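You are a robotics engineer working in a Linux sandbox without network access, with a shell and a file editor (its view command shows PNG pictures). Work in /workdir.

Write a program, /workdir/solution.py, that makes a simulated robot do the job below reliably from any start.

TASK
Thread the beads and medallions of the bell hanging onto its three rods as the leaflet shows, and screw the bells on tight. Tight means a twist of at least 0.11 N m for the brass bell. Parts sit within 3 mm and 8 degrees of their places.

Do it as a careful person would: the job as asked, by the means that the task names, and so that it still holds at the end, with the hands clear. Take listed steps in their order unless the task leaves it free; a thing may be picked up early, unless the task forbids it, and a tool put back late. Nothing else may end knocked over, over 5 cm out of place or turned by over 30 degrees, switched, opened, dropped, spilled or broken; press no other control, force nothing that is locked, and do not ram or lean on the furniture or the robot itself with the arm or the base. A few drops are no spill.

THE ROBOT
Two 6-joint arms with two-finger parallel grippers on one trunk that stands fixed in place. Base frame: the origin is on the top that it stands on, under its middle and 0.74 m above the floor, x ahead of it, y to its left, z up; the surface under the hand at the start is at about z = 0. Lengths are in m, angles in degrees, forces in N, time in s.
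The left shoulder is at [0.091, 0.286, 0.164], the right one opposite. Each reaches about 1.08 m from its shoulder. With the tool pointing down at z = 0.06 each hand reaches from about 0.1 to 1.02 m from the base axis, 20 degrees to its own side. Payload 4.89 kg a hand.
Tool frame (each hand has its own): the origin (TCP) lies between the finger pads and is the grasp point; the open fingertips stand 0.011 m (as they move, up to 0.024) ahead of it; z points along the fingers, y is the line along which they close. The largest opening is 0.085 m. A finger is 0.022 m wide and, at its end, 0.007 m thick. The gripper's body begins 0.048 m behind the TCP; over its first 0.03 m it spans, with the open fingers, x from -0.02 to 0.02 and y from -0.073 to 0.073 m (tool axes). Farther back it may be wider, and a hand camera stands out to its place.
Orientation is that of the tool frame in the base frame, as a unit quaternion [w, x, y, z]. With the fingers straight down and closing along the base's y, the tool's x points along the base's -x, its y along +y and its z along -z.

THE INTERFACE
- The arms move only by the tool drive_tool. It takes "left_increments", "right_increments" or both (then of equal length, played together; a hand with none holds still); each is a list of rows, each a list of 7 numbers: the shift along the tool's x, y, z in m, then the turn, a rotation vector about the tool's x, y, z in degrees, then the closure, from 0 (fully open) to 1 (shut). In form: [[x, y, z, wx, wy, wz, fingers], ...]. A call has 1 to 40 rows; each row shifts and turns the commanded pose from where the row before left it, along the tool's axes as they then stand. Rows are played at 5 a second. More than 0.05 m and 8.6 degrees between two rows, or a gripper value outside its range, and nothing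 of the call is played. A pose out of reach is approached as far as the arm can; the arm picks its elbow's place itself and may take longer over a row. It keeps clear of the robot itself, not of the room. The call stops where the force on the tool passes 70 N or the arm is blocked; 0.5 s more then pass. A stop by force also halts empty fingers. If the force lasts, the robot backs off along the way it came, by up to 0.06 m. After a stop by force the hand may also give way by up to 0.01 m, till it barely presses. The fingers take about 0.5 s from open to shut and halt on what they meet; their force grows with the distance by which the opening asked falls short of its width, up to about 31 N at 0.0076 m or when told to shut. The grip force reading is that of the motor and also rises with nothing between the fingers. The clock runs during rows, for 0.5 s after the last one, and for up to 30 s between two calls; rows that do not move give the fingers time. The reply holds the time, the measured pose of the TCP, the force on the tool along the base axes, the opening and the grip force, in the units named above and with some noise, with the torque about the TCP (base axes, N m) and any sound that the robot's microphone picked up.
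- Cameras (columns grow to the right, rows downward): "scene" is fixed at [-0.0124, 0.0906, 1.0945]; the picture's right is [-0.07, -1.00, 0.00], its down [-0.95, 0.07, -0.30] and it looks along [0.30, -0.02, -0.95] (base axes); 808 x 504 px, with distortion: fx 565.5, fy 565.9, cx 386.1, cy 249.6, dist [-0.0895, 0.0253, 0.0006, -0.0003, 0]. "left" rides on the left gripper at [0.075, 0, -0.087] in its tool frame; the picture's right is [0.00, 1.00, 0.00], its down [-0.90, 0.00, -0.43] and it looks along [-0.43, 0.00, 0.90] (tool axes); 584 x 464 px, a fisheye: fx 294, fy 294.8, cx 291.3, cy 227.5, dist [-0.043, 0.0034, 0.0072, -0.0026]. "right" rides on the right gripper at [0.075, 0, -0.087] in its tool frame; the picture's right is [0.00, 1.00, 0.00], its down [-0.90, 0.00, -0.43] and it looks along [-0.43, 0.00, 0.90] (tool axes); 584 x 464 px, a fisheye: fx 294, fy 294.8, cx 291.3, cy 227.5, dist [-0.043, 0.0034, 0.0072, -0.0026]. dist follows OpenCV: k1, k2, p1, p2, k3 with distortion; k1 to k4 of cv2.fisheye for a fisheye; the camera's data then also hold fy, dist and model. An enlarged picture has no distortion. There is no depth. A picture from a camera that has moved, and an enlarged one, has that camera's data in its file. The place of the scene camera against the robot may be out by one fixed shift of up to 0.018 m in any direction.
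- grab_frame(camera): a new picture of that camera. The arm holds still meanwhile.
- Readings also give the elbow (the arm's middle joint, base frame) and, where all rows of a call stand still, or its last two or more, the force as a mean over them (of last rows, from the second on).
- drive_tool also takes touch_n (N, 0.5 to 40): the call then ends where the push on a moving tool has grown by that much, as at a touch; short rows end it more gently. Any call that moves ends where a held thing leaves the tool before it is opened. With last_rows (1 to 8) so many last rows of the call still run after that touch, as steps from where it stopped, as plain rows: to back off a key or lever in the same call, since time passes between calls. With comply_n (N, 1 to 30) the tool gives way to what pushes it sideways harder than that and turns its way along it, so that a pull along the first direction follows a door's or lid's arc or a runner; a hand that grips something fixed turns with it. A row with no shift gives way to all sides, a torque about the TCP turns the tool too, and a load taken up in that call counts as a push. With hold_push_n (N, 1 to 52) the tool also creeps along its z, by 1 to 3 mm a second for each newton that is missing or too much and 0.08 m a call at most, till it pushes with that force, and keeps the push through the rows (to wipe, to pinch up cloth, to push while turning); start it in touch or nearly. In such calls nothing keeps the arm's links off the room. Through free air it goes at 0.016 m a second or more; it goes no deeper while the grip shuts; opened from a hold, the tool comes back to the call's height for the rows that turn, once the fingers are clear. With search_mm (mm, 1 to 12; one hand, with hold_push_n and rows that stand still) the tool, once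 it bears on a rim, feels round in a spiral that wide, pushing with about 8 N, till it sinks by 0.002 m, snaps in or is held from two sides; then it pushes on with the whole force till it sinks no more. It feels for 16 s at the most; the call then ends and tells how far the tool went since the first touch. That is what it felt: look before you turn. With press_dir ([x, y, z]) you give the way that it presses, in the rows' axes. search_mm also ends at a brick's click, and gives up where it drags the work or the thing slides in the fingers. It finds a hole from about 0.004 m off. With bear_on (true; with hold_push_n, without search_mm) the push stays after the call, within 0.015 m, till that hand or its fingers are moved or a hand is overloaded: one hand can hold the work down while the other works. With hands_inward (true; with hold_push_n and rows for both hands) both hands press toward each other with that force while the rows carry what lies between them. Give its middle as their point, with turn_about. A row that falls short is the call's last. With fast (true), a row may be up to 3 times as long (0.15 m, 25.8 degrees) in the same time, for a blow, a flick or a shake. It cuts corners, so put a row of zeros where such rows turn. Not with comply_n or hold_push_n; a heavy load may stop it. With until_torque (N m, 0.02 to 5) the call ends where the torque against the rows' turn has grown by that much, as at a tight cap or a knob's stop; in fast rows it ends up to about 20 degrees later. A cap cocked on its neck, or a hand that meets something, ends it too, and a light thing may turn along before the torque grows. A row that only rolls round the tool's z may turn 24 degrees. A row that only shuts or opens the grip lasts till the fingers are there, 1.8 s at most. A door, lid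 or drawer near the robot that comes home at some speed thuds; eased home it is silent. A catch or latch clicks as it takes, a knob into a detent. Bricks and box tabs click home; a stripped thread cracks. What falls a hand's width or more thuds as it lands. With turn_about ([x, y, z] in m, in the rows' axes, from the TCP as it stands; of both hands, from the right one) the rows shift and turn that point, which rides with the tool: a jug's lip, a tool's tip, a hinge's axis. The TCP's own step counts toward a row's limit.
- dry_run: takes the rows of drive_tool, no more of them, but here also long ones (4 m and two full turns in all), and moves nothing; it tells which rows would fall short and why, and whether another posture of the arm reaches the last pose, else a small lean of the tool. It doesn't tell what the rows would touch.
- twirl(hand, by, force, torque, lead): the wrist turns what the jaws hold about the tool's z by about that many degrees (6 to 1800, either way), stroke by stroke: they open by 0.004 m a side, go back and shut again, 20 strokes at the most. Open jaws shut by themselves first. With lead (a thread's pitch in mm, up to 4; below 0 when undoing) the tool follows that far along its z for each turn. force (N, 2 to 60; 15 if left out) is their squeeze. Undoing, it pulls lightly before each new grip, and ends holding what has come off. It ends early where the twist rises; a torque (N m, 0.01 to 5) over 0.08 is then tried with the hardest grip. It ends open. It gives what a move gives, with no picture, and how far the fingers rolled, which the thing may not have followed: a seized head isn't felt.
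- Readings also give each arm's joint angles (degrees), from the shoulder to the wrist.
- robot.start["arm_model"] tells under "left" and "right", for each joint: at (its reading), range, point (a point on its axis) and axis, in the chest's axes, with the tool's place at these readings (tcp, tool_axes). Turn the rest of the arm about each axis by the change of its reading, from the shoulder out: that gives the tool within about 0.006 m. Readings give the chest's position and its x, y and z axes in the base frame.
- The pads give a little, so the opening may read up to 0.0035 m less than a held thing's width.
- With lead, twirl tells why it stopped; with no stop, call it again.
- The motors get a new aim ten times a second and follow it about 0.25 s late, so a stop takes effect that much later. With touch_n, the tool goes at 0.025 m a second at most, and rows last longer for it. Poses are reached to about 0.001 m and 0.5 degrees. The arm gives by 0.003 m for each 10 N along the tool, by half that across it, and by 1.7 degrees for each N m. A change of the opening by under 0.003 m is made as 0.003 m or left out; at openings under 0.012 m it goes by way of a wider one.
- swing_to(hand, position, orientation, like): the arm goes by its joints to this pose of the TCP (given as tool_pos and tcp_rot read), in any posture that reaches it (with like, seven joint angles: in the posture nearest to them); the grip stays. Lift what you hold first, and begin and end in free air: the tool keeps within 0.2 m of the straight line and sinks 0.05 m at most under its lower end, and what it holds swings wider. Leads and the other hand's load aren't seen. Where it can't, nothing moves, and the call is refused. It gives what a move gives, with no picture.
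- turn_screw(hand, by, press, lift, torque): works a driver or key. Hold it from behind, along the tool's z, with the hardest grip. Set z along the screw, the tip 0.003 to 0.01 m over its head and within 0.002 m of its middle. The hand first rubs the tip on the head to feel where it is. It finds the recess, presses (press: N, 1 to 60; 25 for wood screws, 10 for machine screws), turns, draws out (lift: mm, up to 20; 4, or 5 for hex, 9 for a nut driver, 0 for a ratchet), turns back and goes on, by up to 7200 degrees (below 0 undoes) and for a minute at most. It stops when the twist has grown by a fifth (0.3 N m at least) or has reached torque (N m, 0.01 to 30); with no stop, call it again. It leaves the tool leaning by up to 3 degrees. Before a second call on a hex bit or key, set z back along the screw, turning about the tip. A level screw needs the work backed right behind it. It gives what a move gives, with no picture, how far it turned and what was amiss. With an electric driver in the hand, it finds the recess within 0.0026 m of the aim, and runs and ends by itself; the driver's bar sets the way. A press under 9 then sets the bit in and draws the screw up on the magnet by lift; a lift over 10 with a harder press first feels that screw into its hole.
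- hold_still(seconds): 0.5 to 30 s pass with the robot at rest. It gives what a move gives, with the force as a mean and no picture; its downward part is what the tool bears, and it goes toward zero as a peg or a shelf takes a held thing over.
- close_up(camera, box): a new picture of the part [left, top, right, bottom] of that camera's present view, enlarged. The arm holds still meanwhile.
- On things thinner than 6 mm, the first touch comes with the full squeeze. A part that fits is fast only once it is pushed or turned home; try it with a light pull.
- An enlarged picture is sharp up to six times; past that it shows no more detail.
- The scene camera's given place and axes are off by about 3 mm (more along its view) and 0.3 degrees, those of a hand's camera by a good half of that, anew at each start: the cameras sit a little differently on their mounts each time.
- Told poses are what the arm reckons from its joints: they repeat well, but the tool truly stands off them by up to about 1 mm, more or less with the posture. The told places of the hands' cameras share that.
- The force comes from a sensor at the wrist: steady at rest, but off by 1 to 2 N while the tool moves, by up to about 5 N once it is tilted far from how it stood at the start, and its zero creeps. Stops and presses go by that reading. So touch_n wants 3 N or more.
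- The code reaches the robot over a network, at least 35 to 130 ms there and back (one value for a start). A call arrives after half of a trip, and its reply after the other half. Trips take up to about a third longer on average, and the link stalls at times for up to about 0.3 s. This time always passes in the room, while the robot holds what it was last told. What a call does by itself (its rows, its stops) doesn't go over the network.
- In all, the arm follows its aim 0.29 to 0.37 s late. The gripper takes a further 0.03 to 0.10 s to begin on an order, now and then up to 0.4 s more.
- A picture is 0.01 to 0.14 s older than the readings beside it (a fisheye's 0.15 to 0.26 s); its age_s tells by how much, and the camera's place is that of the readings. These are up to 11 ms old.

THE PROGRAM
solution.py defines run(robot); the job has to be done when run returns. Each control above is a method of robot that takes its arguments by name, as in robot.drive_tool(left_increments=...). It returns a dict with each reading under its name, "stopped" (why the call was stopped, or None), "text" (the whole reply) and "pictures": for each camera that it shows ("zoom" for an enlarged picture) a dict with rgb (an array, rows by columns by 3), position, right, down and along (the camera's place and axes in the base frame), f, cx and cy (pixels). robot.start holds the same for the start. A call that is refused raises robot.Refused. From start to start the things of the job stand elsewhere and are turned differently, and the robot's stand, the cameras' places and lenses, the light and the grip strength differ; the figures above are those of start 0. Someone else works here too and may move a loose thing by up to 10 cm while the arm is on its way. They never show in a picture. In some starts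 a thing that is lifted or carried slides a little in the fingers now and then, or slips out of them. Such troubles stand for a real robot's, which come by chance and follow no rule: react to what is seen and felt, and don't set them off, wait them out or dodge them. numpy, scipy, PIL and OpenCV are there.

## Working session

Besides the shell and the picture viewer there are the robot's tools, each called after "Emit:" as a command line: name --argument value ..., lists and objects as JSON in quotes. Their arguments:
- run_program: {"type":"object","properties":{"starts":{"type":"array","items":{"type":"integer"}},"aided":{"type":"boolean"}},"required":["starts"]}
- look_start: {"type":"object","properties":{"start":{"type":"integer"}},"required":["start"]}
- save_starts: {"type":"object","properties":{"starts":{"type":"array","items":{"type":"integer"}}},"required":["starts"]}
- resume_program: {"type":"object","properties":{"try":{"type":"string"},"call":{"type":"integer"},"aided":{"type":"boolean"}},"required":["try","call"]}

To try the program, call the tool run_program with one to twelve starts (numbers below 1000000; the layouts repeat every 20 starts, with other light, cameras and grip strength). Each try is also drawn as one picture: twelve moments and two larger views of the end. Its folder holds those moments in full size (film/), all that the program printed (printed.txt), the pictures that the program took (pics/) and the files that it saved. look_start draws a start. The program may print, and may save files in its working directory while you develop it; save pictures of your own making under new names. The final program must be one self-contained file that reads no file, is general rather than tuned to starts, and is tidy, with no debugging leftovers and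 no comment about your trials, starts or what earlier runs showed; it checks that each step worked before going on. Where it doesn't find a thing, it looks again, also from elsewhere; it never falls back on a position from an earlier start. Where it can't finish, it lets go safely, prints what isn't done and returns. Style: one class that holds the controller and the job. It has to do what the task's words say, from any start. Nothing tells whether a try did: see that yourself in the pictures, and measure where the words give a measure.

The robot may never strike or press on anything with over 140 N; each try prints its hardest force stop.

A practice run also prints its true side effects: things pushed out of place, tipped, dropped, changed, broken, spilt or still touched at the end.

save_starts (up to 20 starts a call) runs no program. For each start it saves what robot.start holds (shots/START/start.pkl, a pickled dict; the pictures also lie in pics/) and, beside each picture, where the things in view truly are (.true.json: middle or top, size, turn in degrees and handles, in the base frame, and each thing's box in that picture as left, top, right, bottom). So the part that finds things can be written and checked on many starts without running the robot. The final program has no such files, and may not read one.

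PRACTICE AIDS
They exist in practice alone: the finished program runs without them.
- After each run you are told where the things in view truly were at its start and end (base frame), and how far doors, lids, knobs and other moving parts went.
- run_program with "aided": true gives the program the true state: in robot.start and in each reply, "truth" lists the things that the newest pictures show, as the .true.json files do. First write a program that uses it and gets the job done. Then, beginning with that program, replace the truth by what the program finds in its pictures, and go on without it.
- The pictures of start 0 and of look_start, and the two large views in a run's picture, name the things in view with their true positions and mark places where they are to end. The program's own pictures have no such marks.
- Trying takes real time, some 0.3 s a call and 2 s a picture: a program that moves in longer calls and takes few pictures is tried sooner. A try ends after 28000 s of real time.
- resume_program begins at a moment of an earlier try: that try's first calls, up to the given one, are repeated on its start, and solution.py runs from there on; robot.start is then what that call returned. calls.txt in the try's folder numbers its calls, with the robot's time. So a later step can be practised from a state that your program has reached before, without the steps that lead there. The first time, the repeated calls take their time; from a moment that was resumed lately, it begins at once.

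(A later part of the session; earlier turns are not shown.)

```bash
cd /workdir; ls; ls w; ls runs | tail -20; sed -n 1,400p w/main.py
```

```text
__pycache__
pics
runs
shots
solution.py
start0
w
a.png
b.png
base.py
c.png
cal.pkl
cam.py
cases.py
dev.py
e1.py
e2.py
e3.py
e4.py
ed.py
explore1.py
explore2.py
h_blue.png
h_green.png
ik.py
m0.png
m1.png
m2.png
m3.png
m4.png
main.py
main_mid.py
main_v1.py
mont.py
o1
o2
s_barrel.png
s_bell.png
s_medal.png
s_round.png
shapes.py
show.py
t1.py
t10.py
t11.py
t12.py
t2.py
t3.py
t4.py
t5.py
t6.py
t7.py
t8.py
t9.py
t_after.py
t_bar.py
t_cal.py
t_cal2.py
t_col.py
t_find.py
t_held.py
t_rod.py
t_shape.py
t_shape2.py
vis.py
x_drop.py
x_slip.py
016_start20
016_start21
016_start22
016_start23
016_start24
016_start25
016_start26
016_start27
016_start28
016_start29
016_start30
016_start31
017_start0
017_start1
017_start2
017_start3
017_start4
017_start5
017_start6
017_start7
"""Threads the beads and medallions of a bell hanging onto its three rods and screws the bells on.

Lengths are in m and angles in degrees; the shapes of the parts and the spreads of a fit are in mm.
A part's z axis is its bore; a medallion's y axis stands on its faces.
"""
from itertools import islice, product
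from types import SimpleNamespace

import cv2
import numpy as np
from scipy.optimize import least_squares
from scipy.spatial.transform import Rotation

MM = 1e-3
CELL = 0.002             # of the colour maps
UPRIGHT = np.eye(3)
X, Y, UP = UPRIGHT

TRAY_FLOOR = 0.005
TRAY_RIM = 0.014
TRAY_SIZE = np.array([0.21, 0.18])
BAR_TOP = 0.039
BAR_SIZE = np.array([0.220, 0.024])
HOLDER = (((0.253, 0.10), 0.017), ((0.253, 0.05), 0.027), (BAR_SIZE, BAR_TOP))    # size and height of each step
TIP_HEIGHT = 0.135
ROD_SPACING = 0.080
THREAD_PITCH = 0.0007
TIGHT_TWIST = 0.11       # N m
AIMED_TWIST = 0.21
STROKE = 260             # roll of the wrist in one screwing stroke
STANDING = 15            # the greatest tilt of a part that counts as upright

FULL_OPENING = 0.085
FINGERTIPS = 0.0235      # ahead of the TCP when they hold a part
PADS = 0.017             # where they hold it, ahead of the TCP
PALM = 0.043             # room for a rod behind the TCP
WRIST = 0.30             # behind the TCP
CARRY_HEIGHT = 0.23      # clears the rods
SAFE_HEIGHT = 0.36       # clears the leaflet too
FAR = 0.39               # beyond this x the hand travels at the safe height
WALL = 0.675             # the least x of the wall behind the table
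WORKPLACE = np.array([0.47, 0.17, 0])    # bare table, where fallen parts are set upright
WORKPLACE_YAW = 75       # a tool that leans there keeps its wrist off the wall
PARK = {'left': np.array([0.45, 0.48, 0.62]), 'right': np.array([0.45, -0.48, 0.62])}
LOOKOUTS = [np.array([x, y, z]) for x, z in ((0.33, 0.30), (0.55, SAFE_HEIGHT))
            for y in (-0.09, 0.17, -0.35, 0.45, -0.62)]


# ---------------------------------------------------------------- geometry

def turn(vector):
    return Rotation.from_rotvec(vector, degrees=True).as_matrix()


def turn_of(R):
    return Rotation.from_matrix(R).as_rotvec(degrees=True)


def spin(yaw):
    return turn(yaw * UP)


def down(yaw, lean=0):
    """The tool pointing down, turned by yaw, its fingers swung toward the camera's side by lean."""
    return spin(yaw) @ np.diag([-1.0, 1.0, -1.0]) @ turn(lean * Y)


def bearing(vector):
    return np.degrees(np.arctan2(vector[1], vector[0]))


def yaw_of(R):
    return bearing(R[:, 1]) - 90


def tilt_of(R):
    return np.degrees(np.arccos(np.clip(R[2, 2], -1, 1)))


def wrap(angle, period=360):
    return (angle + period / 2) % period - period / 2


def at_height(p, z):
    return np.array([p[0], p[1], z])


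def apart(a, b):
    """Distance as seen from above."""
    return np.linalg.norm((a - b)[..., :2], axis=-1)


# ---------------------------------------------------------------- shapes
# An outline is a function that gives the line segments seen from an eye, in the thing's own axes.

def ring(radius, z):
    angles = np.linspace(0, 2 * np.pi, 41)
    return np.c_[radius * np.cos(angles), radius * np.sin(angles), np.full(41, z)] * MM


def lathed(profile):
    return np.vstack([ring(radius, z)[:-1] for radius, z in profile])


def ring_lines(radius, z, slope, eye):
    """The visible part of a ring on a surface whose normal rises by slope."""
    points = ring(radius, z)
    normals = ring(1 / MM, 0) * np.cos(np.radians(slope)) + UP * np.sin(np.radians(slope))
    sight = eye - points
    facing = (sight * normals).sum(1) > 0.12 * np.linalg.norm(sight, axis=1)
    return np.stack([points[:-1], points[1:]], 1)[facing[:-1]]


def silhouette(points, eye):
    along = points.mean(0) - eye
    along /= np.linalg.norm(along)
    across = np.cross(along, UPRIGHT[np.argmin(abs(along))])
    rays = points - eye
    flat = np.c_[rays @ across, rays @ np.cross(along, across)] / (rays @ along)[:, None]
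    hull = points[cv2.convexHull(np.float32(flat * 1e3), returnPoints=False)[:, 0]]
    return np.stack([hull, np.roll(hull, -1, 0)], 1)


def bore_lines(half, eye):
    return [ring_lines(radius, side * z, side * 90, eye)
            for side in (1, -1) for radius, z in ((3.5, half), (2.5, half - 1))]


def round_outline(eye):
    ball = lathed((10.95 * np.cos(a), 10.85 * np.sin(a)) for a in np.linspace(-1.19, 1.19, 13))
    band = [ring_lines(11, side, 5 * side, eye) for side in (1, -1)]
    return np.vstack([silhouette(ball, eye), *band, *bore_lines(10.05, eye)])


def barrel_outline(eye):
    barrel = lathed([(3.5, -13), (10.45, -11), (11, -5), (11, 5), (10.45, 11), (3.5, 13)])
    bands = [ring_lines(11, z, 0, eye) for z in (-5.9, -4, 4, 5.9)]
    return np.vstack([silhouette(barrel, eye), *bands, ring_lines(10.45, 11, 0, eye), *bore_lines(13, eye)])


def medallion_outline(eye):
    angles = np.radians(22.5 + 45 * np.arange(9))
    corners = np.c_[np.cos(angles), np.zeros(9), np.sin(angles)] * 23.7 * MM
    a, b, face = corners[:-1], corners[1:], 7.9 * MM * Y
    facing = ((eye - (a + b) / 2) * (a + b)).sum(1) > 0
    rims = [np.stack([a + side * face, b + side * face], 1)[facing | (side * eye[1] > face[1])]
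            for side in (1, -1)]
    creases = np.stack([a - face, a + face], 1)[facing | np.roll(facing, 1)]
    return np.vstack([creases, *rims, *bore_lines(21.9, eye)])


def covered(lines, eye, discs):
    """Which lines lie behind one of some discs (radius, z) about the axis."""
    points = lines.mean(1)
    radius, z = np.transpose(discs)[:, :, None] * MM
    share = (z - points[:, 2]) / (eye[2] - points[:, 2])
    return ((share > 1e-4) & (apart(points + share[..., None] * (eye - points), 0) < radius)).any(0)


def bell_outline(eye):
    neck = [(6.1, -18), (6.1, -14.5), (6.1, -11)]
    cup = [(6.1, -11), (10.4, -9.4), (13.6, -5.4), (14.8, -0.5), (14.85, 7), (14.9, 15.3), (14.9, 18)]
    skirt = silhouette(lathed(cup), eye)
    outside = np.vstack([skirt[skirt[:, :, 2].min(1) < 17 * MM], silhouette(lathed(neck), eye),
                         silhouette(lathed([(15.66, 18)]), eye), ring_lines(2.4, -18, -90, eye)])
    clapper = lathed([(1.5, 15.1), (3.4, 12.9), (3.4, 10.2)])
    inside = np.vstack([ring_lines(10, -7.4, 90, eye), silhouette(clapper, eye), ring_lines(1.5, 15.1, 90, eye)])
    return np.vstack([outside[~covered(outside, eye, np.array(neck + cup) - [0.2, 0])],
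                      inside[covered(inside, eye, [(14.4, 18)])], ring_lines(14.44, 18, 90, eye)])


def rod_outline(bare):
    """The outline of a rod's top, with so many mm bare; the origin is its tip."""
    def outline(eye):
        sides = silhouette(lathed([(0.92, 0), (2, -1.6), (2, -bare)]), eye)
        lines = [sides[sides[:, :, 2].max(1) > (0.1 - bare) * MM], ring_lines(0.92, 0, 90, eye)]
        if bare > 10.4:
            lines.append(ring_lines(2, -10.4, 0, eye))
        return np.vstack(lines)
    return outline


# ---------------------------------------------------------------- the kit
# half: half the length of the bore; radius: as seen from above; hold: from the middle up to where it is gripped;
# colour: hue, span of hue and least saturation.

ROUND_BEAD = dict(outline=round_outline, half=0.010, radius=0.011, hold=0, flat=False)
BARREL_BEAD = dict(outline=barrel_outline, half=0.013, radius=0.012, hold=-0.002, flat=False)
MEDALLION = dict(outline=medallion_outline, half=0.022, radius=0.016, hold=0.005, flat=True)
BRASS_BELL = dict(outline=bell_outline, half=0.018, radius=0.016, hold=0.004, flat=False)
GREEN = SimpleNamespace(name='green bead', colour=(135, 45, 0.25), **ROUND_BEAD)
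PINK = SimpleNamespace(name='pink bead', colour=(340, 17, 0.33), **ROUND_BEAD)
YELLOW = SimpleNamespace(name='yellow bead', colour=(53, 15, 0.42), **BARREL_BEAD)
BLUE = SimpleNamespace(name='blue medallion', colour=(222, 30, 0.35), **MEDALLION)
ORANGE = SimpleNamespace(name='orange medallion', colour=(19, 8, 0.56), **MEDALLION)
BELL = SimpleNamespace(name='bell', colour=(37, 15, 0.62), **BRASS_BELL)
KINDS = (GREEN, PINK, YELLOW, BLUE, ORANGE, BELL)
BELL_WIDTH = 0.0305
MEDALLION_WIDTH = 0.016
BAR_COLOUR = (0, 13, 0.33)
WOOD = np.array([1, 0.815, 0.59])

# The leaflet's layers from the bar up, each from the left rod to the right one.
LEAFLET = ((GREEN, YELLOW, GREEN), (BLUE, ORANGE, BLUE), (YELLOW, PINK, YELLOW), (BELL, BELL, BELL))
ROD_NAMES = ('left', 'middle', 'right')


def stack_top(stack):
    return BAR_TOP + sum(2 * kind.half for kind in stack)


def seat(tip, stack):
    """Where the middle of the stack's last part belongs."""
    return at_height(tip, stack_top(stack) - stack[-1].half)


def surface(part):
    """Points all round a part."""
    lines = np.vstack([part.kind.outline(eye) for eye in UPRIGHT + 0.01])
    return np.unique(lines[:, 0], axis=0) @ part.R.T + part.p


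# ---------------------------------------------------------------- pictures

def make_view(picture, mount=np.zeros(6), gain=1.0):
    """A picture with its camera, corrected by the mount's error (mm and degrees, camera axes)."""
    axes = np.array([picture['right'], picture['down'], picture['along']], float)
    return SimpleNamespace(
        picture=picture, rgb=picture['rgb'], gain=gain, edges={},
        eye=np.array(picture['position']) + mount[:3] * MM @ axes, axes=turn(mount[3:]) @ axes,
        f=np.array([picture['f'], picture.get('fy', picture['f'])]), c=np.array([picture['cx'], picture['cy']]),
        fisheye=picture['dist'] if picture.get('model') == 'fisheye' else None)


def project(view, points):
    local = (points - view.eye) @ view.axes.T
    flat = local[..., :2] / np.maximum(local[..., 2:], 1e-3)
    if view.fisheye is not None:
        radius = np.linalg.norm(flat, axis=-1, keepdims=True) + 1e-12
        angle = np.arctan(radius)
        flat = flat * angle * np.polyval([*view.fisheye[::-1], 1], angle ** 2) / radius
    return flat * view.f + view.c


def along_sight(view, point, z):
    """Where the line of sight through a point meets a height."""
    ray = point - view.eye
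    return view.eye + ray * (z - view.eye[2]) / ray[2]


def hsv(rgb):
    return cv2.split(cv2.cvtColor(np.float32(rgb) / 255, cv2.COLOR_RGB2HSV))


def white_balance(rgb):
    """The gains that give the table its wooden colour."""
    hue, saturation, value = hsv(rgb)
    wood = (hue > 15) & (hue < 55) & (saturation > 0.25) & (saturation < 0.65) & (value > 0.3) & (value < 0.97)
    if wood.mean() < 0.03:
        return np.ones(3)
    gain = WOOD / np.median(rgb[wood], 0)
    return gain / gain[1]


def colour_mask(rgb, colour):
    hue, saturation, value = hsv(rgb)
    return np.uint8((abs(wrap(hue - colour[0])) < colour[1]) & (saturation > colour[2]) & (value > 0.08))


def colour_map(view, colour, z):
    """Where a colour lies on a level plane, cell by cell, and the places of these cells."""
    span = np.arange(-0.36, 0.36, CELL)
    x, y = np.meshgrid(view.eye[0] + span, view.eye[1] + span, indexing='ij')
    places = np.dstack([x, y, np.full_like(x, z)])
    image = cv2.remap(view.rgb, np.float32(project(view, places)), None, cv2.INTER_LINEAR)
    mask = cv2.morphologyEx(colour_mask(image * view.gain, colour), cv2.MORPH_CLOSE, np.ones((3, 3)))
    return np.float32(mask), places


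def filled(mask, gap):
    """Joins the specks of colour that stand round a white flower or a gleam, over gaps of so many cells."""
    reach = np.ones((gap, gap))
    groups, _ = cv2.findContours(cv2.dilate(np.uint8(mask), reach), cv2.RETR_EXTERNAL, cv2.CHAIN_APPROX_SIMPLE)
    hulls = np.zeros_like(mask)
    for group in groups:
        cv2.fillConvexPoly(hulls, cv2.convexHull(group), 1)
    return cv2.erode(hulls, reach)


def patch_map(view, kind, z):
    """How much each cell of a level plane is the middle of a patch with a part's colour and size."""
    mask, places = colour_map(view, kind.colour, z)
    mask = filled(mask, 7 if kind.flat else 3)
    inner, outer = (cv2.GaussianBlur(mask, (0, 0), k * kind.radius / CELL) for k in (0.6, 1.8))
    return inner - outer, places


def spots_of(view, kind):
    """Places on the table where such a part may lie, the likeliest first."""
    strength, places = patch_map(view, kind, TRAY_FLOOR + kind.half)
    peaks = (strength == cv2.dilate(strength, np.ones((13, 13)))) & (strength > 0.1)
    return places[peaks][np.argsort(-strength[peaks])]


def rough_tips(view, stacks):
    """The rods' tips by the red of the bar and the colours of the topmost parts, or None."""
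    red, places = colour_map(view, BAR_COLOUR, BAR_TOP)
    tops = [(side, patch_map(view, stack[-1], stack_top(stack) - stack[-1].half)[0])
            for side, stack in zip((1, 0, -1), stacks) if stack]
    cells = np.moveaxis(np.mgrid[-60:61, -60:61], 0, -1) * CELL
    best, tips = 0.45, None
    for yaw in range(0, 180, 2):
        axes = spin(yaw)
        bar = cv2.GaussianBlur(np.float32((abs(cells @ axes[:2, :2]) < BAR_SIZE / 2).all(-1)), (0, 0), 1.5)
        merit = cv2.filter2D(red, -1, bar / bar.sum(), borderType=cv2.BORDER_CONSTANT)
        for side, top in tops:
            merit += 0.4 * np.roll(top, np.rint(-side * ROD_SPACING * axes[:2, 0] / CELL).astype(int), (0, 1))
        if merit.max() > best:
            best = merit.max()
            middle = at_height(places.reshape(-1, 3)[merit.argmax()], TIP_HEIGHT)
            tips = middle + np.outer([1, 0, -1], axes[:, 0]) * ROD_SPACING
    return tips


def edge_field(view, blur):
    """The picture's edges as vectors at twice their angle, so that their sign doesn't matter."""
    if blur not in view.edges:
        image = np.float32(view.rgb)
        level = cv2.GaussianBlur(image, (0, 0), 2 * blur + 6) + 25
        image = cv2.GaussianBlur(image, (0, 0), blur)
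        gx, gy = (cv2.Sobel(image, cv2.CV_32F, *order, scale=blur * 2.5 / 8) / level for order in ((1, 0), (0, 1)))
        view.edges[blur] = np.dstack([(gx * gx - gy * gy).mean(2), (2 * gx * gy).mean(2)])
    return view.edges[blur]


def outline_samples(view, outline, p, R, count=240):
    """Evenly spread points of an outline, and the edge field's direction to expect at each."""
    lines = outline((view.eye - p) @ R)
    ends = project(view, lines @ R.T + p)
    along = ends[:, 1] - ends[:, 0]
    length = np.linalg.norm(along, axis=1) + 1e-9
    total = np.cumsum(length)
    at = (np.arange(count) + 0.5) / count * total[-1]
    i = np.searchsorted(total, at)
    share = ((total[i] - at) / length[i])[:, None]
    angle = 2 * np.arctan2(along[i, 1], along[i, 0])
    return lines[i, 0] * share + lines[i, 1] * (1 - share), -np.c_[np.cos(angle), np.sin(angle)]


def edge_support(view, blur, pixels, directions):
    """For each set of pixels, from 0 to 1, how well edges run through them."""
    field = cv2.remap(edge_field(view, blur), np.float32(pixels), None, cv2.INTER_LINEAR)
    strength = np.sqrt(np.maximum((field * directions).sum(-1), 0))
    return (strength / (strength + 0.06)).mean(1)


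def fit(view, outline, p, R, shifts, turns=(), blurs=(5, 2.5, 1.2)):
    """Lays an outline on the picture's edges, from coarse to fine, and gives its pose and score.

    shifts and turns are the ways in which the pose may differ, each as long as its likely error.
    """
    ways = np.array([[*shift, 0, 0, 0] for shift in shifts] + [[0, 0, 0, *axis] for axis in turns], float)
    count = len(ways)
    rng = np.random.default_rng(0)

    def pose(x):
        change = x @ ways
        return p + change[:3] * MM, turn(change[3:]) @ R

    def pixels(x):
        q, Q = pose(x)
        return project(view, points @ Q.T + q)

    x, spread = np.zeros(count), np.eye(count)
    for blur in blurs:
        points, directions = outline_samples(view, outline, *pose(x))
        start = pixels(x)
        slope = np.array([(pixels(x + 0.01 * way) - start).ravel() * 100 for way in np.eye(count)])
        if blur != blurs[0]:
            stiffness = slope @ slope.T / len(points) / (1.5 * blur) ** 2 + 2 * np.eye(count)
            spread = np.linalg.cholesky(np.linalg.inv(stiffness)).T
        best = np.zeros(count)
        for size in (750 * count if blur == blurs[0] else 400, 300, 200, 200, 200, 200):
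            steps = np.vstack([best, best + rng.standard_normal((size - 1, count)) @ spread])
            merit = edge_support(view, blur, start + (steps @ slope).reshape(size, -1, 2), directions)
            elite = steps[np.argsort(0.004 * ((x + steps) ** 2).sum(1) - merit)[:size // 10]]
            best = elite[0]
            scatter = (elite - best).T @ (elite - best) / len(elite)
            spread = 0.8 * np.linalg.cholesky(scatter + 1e-8 * np.eye(count)).T
        x = x + best
    q, Q = pose(x)
    points, directions = outline_samples(view, outline, q, Q)
    return SimpleNamespace(p=q, R=Q, score=edge_support(view, blurs[-1], pixels(x)[None], directions)[0])


def colour_share(view, kind, points):
    """Which share of the region that some points span has a kind's colour."""
    inside = np.zeros(view.rgb.shape[:2], np.uint8)
    cv2.fillConvexPoly(inside, cv2.convexHull(np.int32(project(view, points))), 1)
    return (colour_mask(view.rgb * view.gain, kind.colour) & inside).sum() / max(inside.sum(), 1)
```

```bash
cd /workdir; sed -n 401,800p w/main.py
```

```text
def fit_part(view, kind, p, R, shifts, turns=()):
    part = fit(view, kind.outline, p, R, shifts, turns)
    points, _ = outline_samples(view, kind.outline, part.p, part.R)
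    part.kind, part.share = kind, colour_share(view, kind, points @ part.R.T + part.p)
    return part


def best_of(fits):
    return max(fits, key=lambda found: found.score, default=None)


def convincing(part, score=0.55, share=0.2):
    return part.score > score and part.share > share


def fit_standing(view, kind, p, shifts, yaws=range(0, 180, 20)):
    """Fits a part whose bore is upright."""
    if not kind.flat:
        return fit_part(view, kind, p, UPRIGHT, shifts)
    return best_of(fit_part(view, kind, p, spin(yaw), shifts, [7 * UP]) for yaw in yaws)


def refit(view, kind, p, R):
    """Fits a part with all freedom, from a pose that is nearly right."""
    sight = (p - view.eye) / np.linalg.norm(p - view.eye)
    return fit_part(view, kind, p, R, [1.5 * X, 1.5 * Y, 6 * sight], 5 * R.T[:3 if kind.flat else 2])


def orientations(kind, tilt):
    """Evenly spread ways in which a part may lie with its bore, or a medallion's y axis, at some tilt."""
    count = max(round(28 * np.sin(np.radians(tilt))), 1)
    for yaw in np.arange(count) * 360 / count:
        R = spin(yaw) @ turn(tilt * X)
        yield from [R @ turn(90 * X) @ turn(roll * Y) for roll in (0, 11, 22, 34)] if kind.flat else [R]


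def fit_fallen(view, kind, spot):
    """Fits a part in any orientation to what lies near a spot."""
    shifts = np.c_[np.mgrid[-12:13:1.5, -12:13:1.5].reshape(2, -1).T * MM, np.zeros(17 * 17)]
    middles = project(view, spot + shifts)[:, None]
    coloured = np.float32(colour_mask(view.rgb * view.gain, kind.colour))

    def placed(R):
        points, directions = outline_samples(view, kind.outline, spot, R, 100)
        pixels = project(view, points @ R.T + spot) - project(view, spot)
        merit = edge_support(view, 5, middles + pixels, directions)
        merit += 0.3 * cv2.remap(coloured, np.float32(middles + 0.8 * pixels), None, cv2.INTER_NEAREST).mean(1)
        return SimpleNamespace(p=spot + shifts[merit.argmax()], R=R, score=merit.max())

    tilts = range(0, 181 if kind is BELL else 91, 15)
    guesses = [best_of(map(placed, orientations(kind, tilt))) for tilt in tilts]
    return best_of(refit(view, kind, guess.p, guess.R) for guess in guesses)


def hole_depth(view, p, R):
    """How much darker than its surround the middle of a medallion's top edge is; a little if it faces away."""
    sight = view.eye - p
    if R[:, 2] @ sight < 0.35 * np.linalg.norm(sight):
        return 0.1
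    rings = np.float32([project(view, ring(radius, 21.9) @ R.T + p) for radius in (1.5, 5.5)])
    inner, outer = cv2.remap(view.rgb, rings, None, cv2.INTER_LINEAR).mean((1, 2))
    return 1 - inner / outer


def with_bore_up(view, part):
    """The part with its z axis along its bore, and upward where both ends are alike."""
    if part.kind.flat:
        turns = [part.R @ turn(roll * Y) for roll in range(0, 360, 45)]
        facing = [R for R in turns if R[:, 2] @ (view.eye - part.p) > 0]
        part.R = max(facing, key=lambda R: hole_depth(view, part.p, R))
    if part.kind is not BELL and part.R[2, 2] < 0:
        part.R = part.R @ turn(180 * Y)
    return part


def recognise(view, spot, kinds=KINDS):
    """The part that best explains what rests near a spot, or None."""
    kinds = [kind for kind in kinds if colour_share(view, kind, spot + ring(22, 0)) > 0.05]
    parts = [fit_standing(view, kind, along_sight(view, spot, TRAY_FLOOR + kind.half), [6 * X, 6 * Y])
             for kind in kinds]
    if not any(convincing(part, score=0.72) for part in parts):
        parts += [fit_fallen(view, kind, along_sight(view, spot, 0.016)) for kind in kinds]
    return best_of(filter(convincing, parts))


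def sight_tip(view, tip, stack, spread):
    """Fits a rod's tip; where little of the rod is bare, the part under the tip leads the way."""
    level = [spread * X, spread * Y]
    if stack_top(stack) < TIP_HEIGHT - 0.02:
        return fit(view, rod_outline(20), tip, UPRIGHT, level)
    top = fit(view, stack[-1].outline, seat(tip, stack), UPRIGHT, level)
    top.p = at_height(top.p, TIP_HEIGHT)
    if stack[-1] is not BELL:
        top.p = fit(view, rod_outline(4), top.p, UPRIGHT, [0.4 * X, 0.4 * Y], blurs=(2.5, 1.2)).p
    return top


def adjust(sightings, tips):
    """The camera's mount and the tips that best explain sightings (picture, rod, pixel), and the misses."""
    def moved(x):
        return tips + np.c_[x[6:].reshape(3, 2), np.zeros(3)] * MM

    def misses(x):
        for picture, rod, pixel in sightings:
            view = make_view(picture, x[:6])
            ray = np.r_[(pixel - view.c) / view.f, 1] @ view.axes
            yield (along_sight(view, view.eye + ray, TIP_HEIGHT) - moved(x)[rod])[:2] / MM

    def errors(x):
        spacing = (apart(moved(x)[1:], moved(x)[:-1]) - ROD_SPACING) / MM
        return np.r_[np.ravel(list(misses(x))) / 0.2, x[:3] / 2, x[3:6] / 0.2, spacing / 0.2]

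    x = least_squares(errors, np.zeros(12), loss='soft_l1').x
    return x[:6], moved(x), np.linalg.norm(list(misses(x)), axis=1)


# ---------------------------------------------------------------- grips

def lowest_fingertip(R):
    """The height of the fingertips' lowest corner above the TCP."""
    return FINGERTIPS * R[2, 2] - 0.011 * abs(R[2, 0])


def to_be_turned(part):
    return tilt_of(part.R) >= STANDING and apart(part.p, WORKPLACE) < 0.035


def ways_to_grip(part):
    """The tool's yaw, lean and shift at which a part may be taken, and how far the tool then swings it."""
    tilt = tilt_of(part.R)
    square = yaw_of(part.R) if tilt < STANDING else bearing(-part.R[:, 2])
    if to_be_turned(part):
        swing = min(tilt, 90)
        offsets = [0, 180] if tilt > 80 and part.kind is not BELL else [0, 10, -10]
        return product(square + np.array(offsets), [-swing / 3], [0.002], [swing])
    return product(square + np.arange(0, 360, 15), [0, 10, 20, 30, -20], [0, 0.004, -0.004], [0])


def grips_for(part):
    """The poses in which the fingers can take a part, each with a measure of how awkward it is."""
    points = surface(part)
    for yaw, lean, shift, swing in ways_to_grip(part):
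        R = down(yaw, lean)
        p = part.p + R @ (part.kind.hold * part.R[:, 2] @ R * [1, 0, 1] + [shift, 0, -PADS])
        width = np.ptp(points @ R[:, 1])
        yield SimpleNamespace(
            p=at_height(p, max(p[2], points[:, 2].min() + 0.002 - lowest_fingertip(R))), R=R,
            width=width, opening=width + 0.017, resting=down(WORKPLACE_YAW, lean + swing),
            upright=tilt_of(part.R) < STANDING and width < 0.037 and lean >= 0,
            effort=max(lean / 8, -lean / 4) + (width / 3 + abs(shift) / 2) / MM + abs(wrap(yaw - 90 * part.kind.flat)) / 90)


def clearance(grip, points, lift=0.0):
    """How far some points are from the hand's fingertips, fingers, knuckles, body and camera, in mm."""
    side = grip.opening / 2
    low = np.array([[-0.011, -side - 0.008, 0], [-0.011, -side - 0.02, -0.03], [-0.02, -0.07, -WRIST],
                    [-0.04, -0.04, -WRIST], [0.02, -0.025, -WRIST]])
    high = np.c_[[0.011, 0.011, 0.02, 0.04, 0.10], -low[:, 1], [FINGERTIPS, 0, -0.03, -0.078, -0.06]]
    local = ((points - grip.p - lift * UP) @ grip.R)[:, None]
    return np.maximum(low - local, local - high).max(2).min(initial=1) / MM


def tray_around(parts):
    """Points on the pegs and the rim of the tray that some parts fill."""
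    pegs = np.array([at_height(part.p, TRAY_FLOOR + 0.005) for part in parts])
    middle = pegs.mean(0)
    axes = spin(bearing(np.linalg.svd(pegs - middle)[2][0]))
    square = np.mgrid[-0.5:0.5:31j, -0.5:0.5:31j].reshape(2, -1).T
    edge = square[abs(square).max(1) > 0.499]
    rim = np.vstack([edge * TRAY_SIZE, edge * (TRAY_SIZE - 0.01)]) @ axes[:, :2].T + at_height(middle, TRAY_RIM)
    return np.vstack([pegs, rim])


def wall_behind(p):
    """Points on the nearest place that the wall may have, given that a part lies at p."""
    y, z = np.mgrid[-0.2:0.2:0.015, 0:0.45:0.015].reshape(2, -1)
    return np.c_[np.full_like(y, max(WALL, p[0] + 0.014)), p[1] + y, z]


def leaflet_behind(p):
    """Points on the nearest slope that the leaflet may have, given that a part lies at p."""
    y, z = np.mgrid[-0.66:-0.06:0.02, 0:0.27:0.02].reshape(2, -1)
    return np.c_[max(0.42, p[0] + 0.015) + 0.36 * z, y, z]


# ---------------------------------------------------------------- the robot

def tool_pose(reading, hand):
    w, x, y, z = reading[f'{hand}_tcp_rot']
    return np.array(reading[f'{hand}_tool_pos']), Rotation.from_quat([x, y, z, w]).as_matrix()


def describe_arm(start, hand):
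    """Where an arm stands, and its camera in tool axes."""
    p, R = tool_pose(start, hand)
    lens = make_view(start['pictures'][hand])
    lens.eye, lens.axes = (lens.eye - p) @ R, lens.axes @ R
    base = np.array(start['arm_model'][hand]['point'][0])
    return SimpleNamespace(lens=lens, base=base, mount=np.zeros(6), gain=None)


class BellHanging:
    """Builds the hanging with one hand at a time, while the other is parked."""

    def __init__(self, robot):
        self.robot = robot
        self.reading = robot.start
        self.arms = {hand: describe_arm(robot.start, hand) for hand in PARK}
        self.hand = 'left'
        self.aim = self.pose()
        self.closure = 0.0
        self.at_rest = True
        self.held = None                 # the part in the fingers, with its pose in tool axes
        self.loose = []                  # the parts seen lying about
        self.misses = []                 # place and yaw of each grip that failed for the part now wanted
        self.trays = []
        self.tips = None
        self.stacks = [[], [], []]
        self.tight = set()

    # ------------------------------------------------------------ moving

    @property
    def arm(self):
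        return self.arms[self.hand]

    def sense(self, name):
        return self.reading[f'{self.hand}_{name}']

    def pose(self):
        return tool_pose(self.reading, self.hand)

    def drive(self, rows, **options):
        """Plays rows and tells whether they ran to their end."""
        self.at_rest = False
        rows = np.array(rows, float).tolist()
        for first in range(0, len(rows), 40):
            self.reading = self.robot.drive_tool(**{f'{self.hand}_increments': rows[first:first + 40]}, **options)
            if self.reading['stopped']:
                self.aim = self.pose()
                return False
        return True

    def rest(self, seconds=0.5):
        self.reading = self.robot.hold_still(seconds=seconds)
        self.at_rest = True

    def easy_yaw(self, p):
        """The yaw at which the wrist stands in the middle of its range."""
        return bearing(p - self.arm.base) + 20 * np.sign(self.arm.base[1])

    def rows(self, start, end, step, angle=8.0):
        """Rows along a straight line that turn the way round which the wrist allows."""
        yaw0, yaw1 = (self.easy_yaw(p) + wrap(yaw_of(R) - self.easy_yaw(p)) for p, R in (start, end))
        level = spin(-yaw0) @ start[1]
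        tilt = turn_of(spin(-yaw1) @ end[1] @ level.T)
        shift = end[0] - start[0]
        count = int(max(np.linalg.norm(shift) / step, (abs(yaw1 - yaw0) + np.linalg.norm(tilt)) / angle)) + 1
        frames = [spin(yaw0 + t * (yaw1 - yaw0)) @ turn(t * tilt) @ level for t in np.linspace(0, 1, count + 1)]
        return [[*(shift / count @ a), *turn_of(a.T @ b), self.closure] for a, b in zip(frames, frames[1:])]

    def move(self, p, R=None, step=0.04, **options):
        """Goes straight to a pose and tells whether the tool got there."""
        R = self.aim[1] if R is None else R
        ran = self.drive(self.rows(self.aim, (p, R), step), **options)
        q, Q = self.pose()
        miss = turn_of(Q @ R.T)
        arrived = ran and np.linalg.norm(q - p) < 0.003 and np.linalg.norm(miss) < 3
        self.aim = (p + 0.4 * (q - p), turn(0.4 * miss) @ R) if arrived else (q, Q)
        return arrived

    def route(self, p, R):
        """The poses by which to go up, across and down to a pose."""
        here, facing = self.aim
        if apart(p, here) < 0.015 and np.linalg.norm(turn_of(R @ facing.T)) < 10:
            return [(p, R)]
        height = CARRY_HEIGHT if max(here[0], p[0]) < FAR else SAFE_HEIGHT
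        rise = [(at_height(here, height), facing)] if here[2] < height - 0.003 else []
        cross = [(at_height(p, height), R)] if p[2] < height - 0.003 else []
        return rise + cross + [(p, R)]

    def travel(self, p, R):
        """Goes to a pose clear of the things on the table and tells whether the tool got there."""
        for pose in self.route(p, R):
            arrived = self.move(*pose)
            if self.reading['stopped']:
                return False
        return arrived or self.move(p, R)

    def reaches(self, p, R):
        poses = [self.aim, *self.route(p, R)]
        rows = [row for leg in zip(poses, poses[1:]) for row in self.rows(*leg, step=1, angle=45)]
        reply = self.robot.dry_run(**{f'{self.hand}_increments': np.array(rows).tolist()})
        return 'short' not in reply['text']

    def roll(self, angle, lead=0.0, **options):
        """Turns the tool clockwise about its own axis, following a thread, and tells whether it ran freely."""
        count = int(abs(angle) / 20.5) + 1
        free = self.drive([[0, 0, lead * angle / 360 / count, 0, 0, angle / count, self.closure]] * count, **options)
        self.aim = self.pose()
        return free

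    def swivel(self, angle, pivot):
        """Turns the tool clockwise about the vertical through a point that is given in tool axes."""
        count = int(abs(angle) / 8.1) + 1
        twist = -angle / count * UP @ self.pose()[1]
        self.drive([[0, 0, 0, *twist, self.closure]] * count, turn_about=pivot.tolist())
        self.aim = self.pose()

    def set_opening(self, gap):
        """Sets the fingers' opening for the rows to come."""
        self.closure = 1 - gap / FULL_OPENING

    def release(self, gap):
        self.set_opening(gap)
        self.drive([[0, 0, 0, 0, 0, 0, self.closure]] * 2)
        self.held = None

    def grip(self, width):
        """Shuts the fingers gently and tells whether they hold something that wide."""
        self.closure = 1.0
        closures = [1 - (width + margin) / FULL_OPENING for margin in (0.008, 0.004, 0, -0.004)]
        self.drive([[0, 0, 0, 0, 0, 0, closure] for closure in (*closures, 1)])
        return abs(self.sense('finger_gap') - width) < 0.004

    def holding(self):
        return self.held is not None and self.sense('finger_gap') > 0.008

    def park(self):
        if not self.travel(PARK[self.hand], down(0)):
            raise RuntimeError(f'the {self.hand} hand does not get out of the way')

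    def use(self, hand):
        if hand != self.hand:
            self.park()
            self.hand, self.closure = hand, 0.0
            self.aim = self.pose()

    @staticmethod
    def hand_for(p):
        return 'left' if p[1] > -0.08 else 'right'

    # ------------------------------------------------------------ looking

    def look(self):
        if not self.at_rest:
            self.rest()
        picture = self.robot.grab_frame(camera=self.hand)['pictures'][self.hand]
        if self.arm.gain is None:
            self.arm.gain = white_balance(picture['rgb'])
        return make_view(picture, self.arm.mount, self.arm.gain)

    def zoom(self, point, radius):
        """An enlarged view of what lies within radius of a point."""
        if self.arm.gain is None:
            self.look()
        if not self.at_rest:
            self.rest()
        p, R = self.pose()
        lens, local = self.arm.lens, (point - p) @ R
        half = int(np.clip(lens.f[0] * radius / np.linalg.norm(local - lens.eye), 49, 150))
        middle = np.clip(project(lens, local), half, np.array(lens.rgb.shape[1::-1]) - half).astype(int)
        reply = self.robot.close_up(camera=self.hand, box=np.r_[middle - half, middle + half].tolist())
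        return make_view(reply['pictures']['zoom'], self.arm.mount, self.arm.gain)

    def look_from(self, place):
        if not self.held:
            self.use(self.hand_for(place))
            self.set_opening(FULL_OPENING)
        self.travel(place, down(0))
        return self.look()

    @staticmethod
    def lookouts_near(point):
        above = np.r_[np.clip(point[:2], [0.33, -0.62], [0.55, 0.62]), 0.30 if point[0] < FAR else SAFE_HEIGHT]
        return [above, *sorted(LOOKOUTS, key=lambda place: apart(place, point))]

    def find_rods(self):
        """Measures the rods with the hand in use, after a search if they are not where they were."""
        hand = self.hand
        if self.tips is not None and self.measure_rods(self.tips):
            return
        for place in LOOKOUTS if self.tips is None else self.lookouts_near(self.tips[1]):
            tips = rough_tips(self.look_from(place), self.stacks)
            if tips is not None and apart(tips[1], place) > 0.1:
                tips = rough_tips(self.look_from(self.lookouts_near(tips[1])[0]), self.stacks)
            if tips is not None:
                self.use(hand)
                if self.measure_rods(tips):
                    return
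        raise RuntimeError('the bar with its rods is not found')

    def measure_rods(self, tips):
        """Sights the tips from three sides, which also shows how the hand's camera sits on its mount."""
        shots = []
        for yaw in (0, 50, -50):
            self.travel(at_height(tips[1], CARRY_HEIGHT if self.held or self.tight else 0.205), down(yaw))
            shots += [(self.zoom(tip - 0.01 * UP, 0.025).picture, rod) for rod, tip in enumerate(tips)]
```

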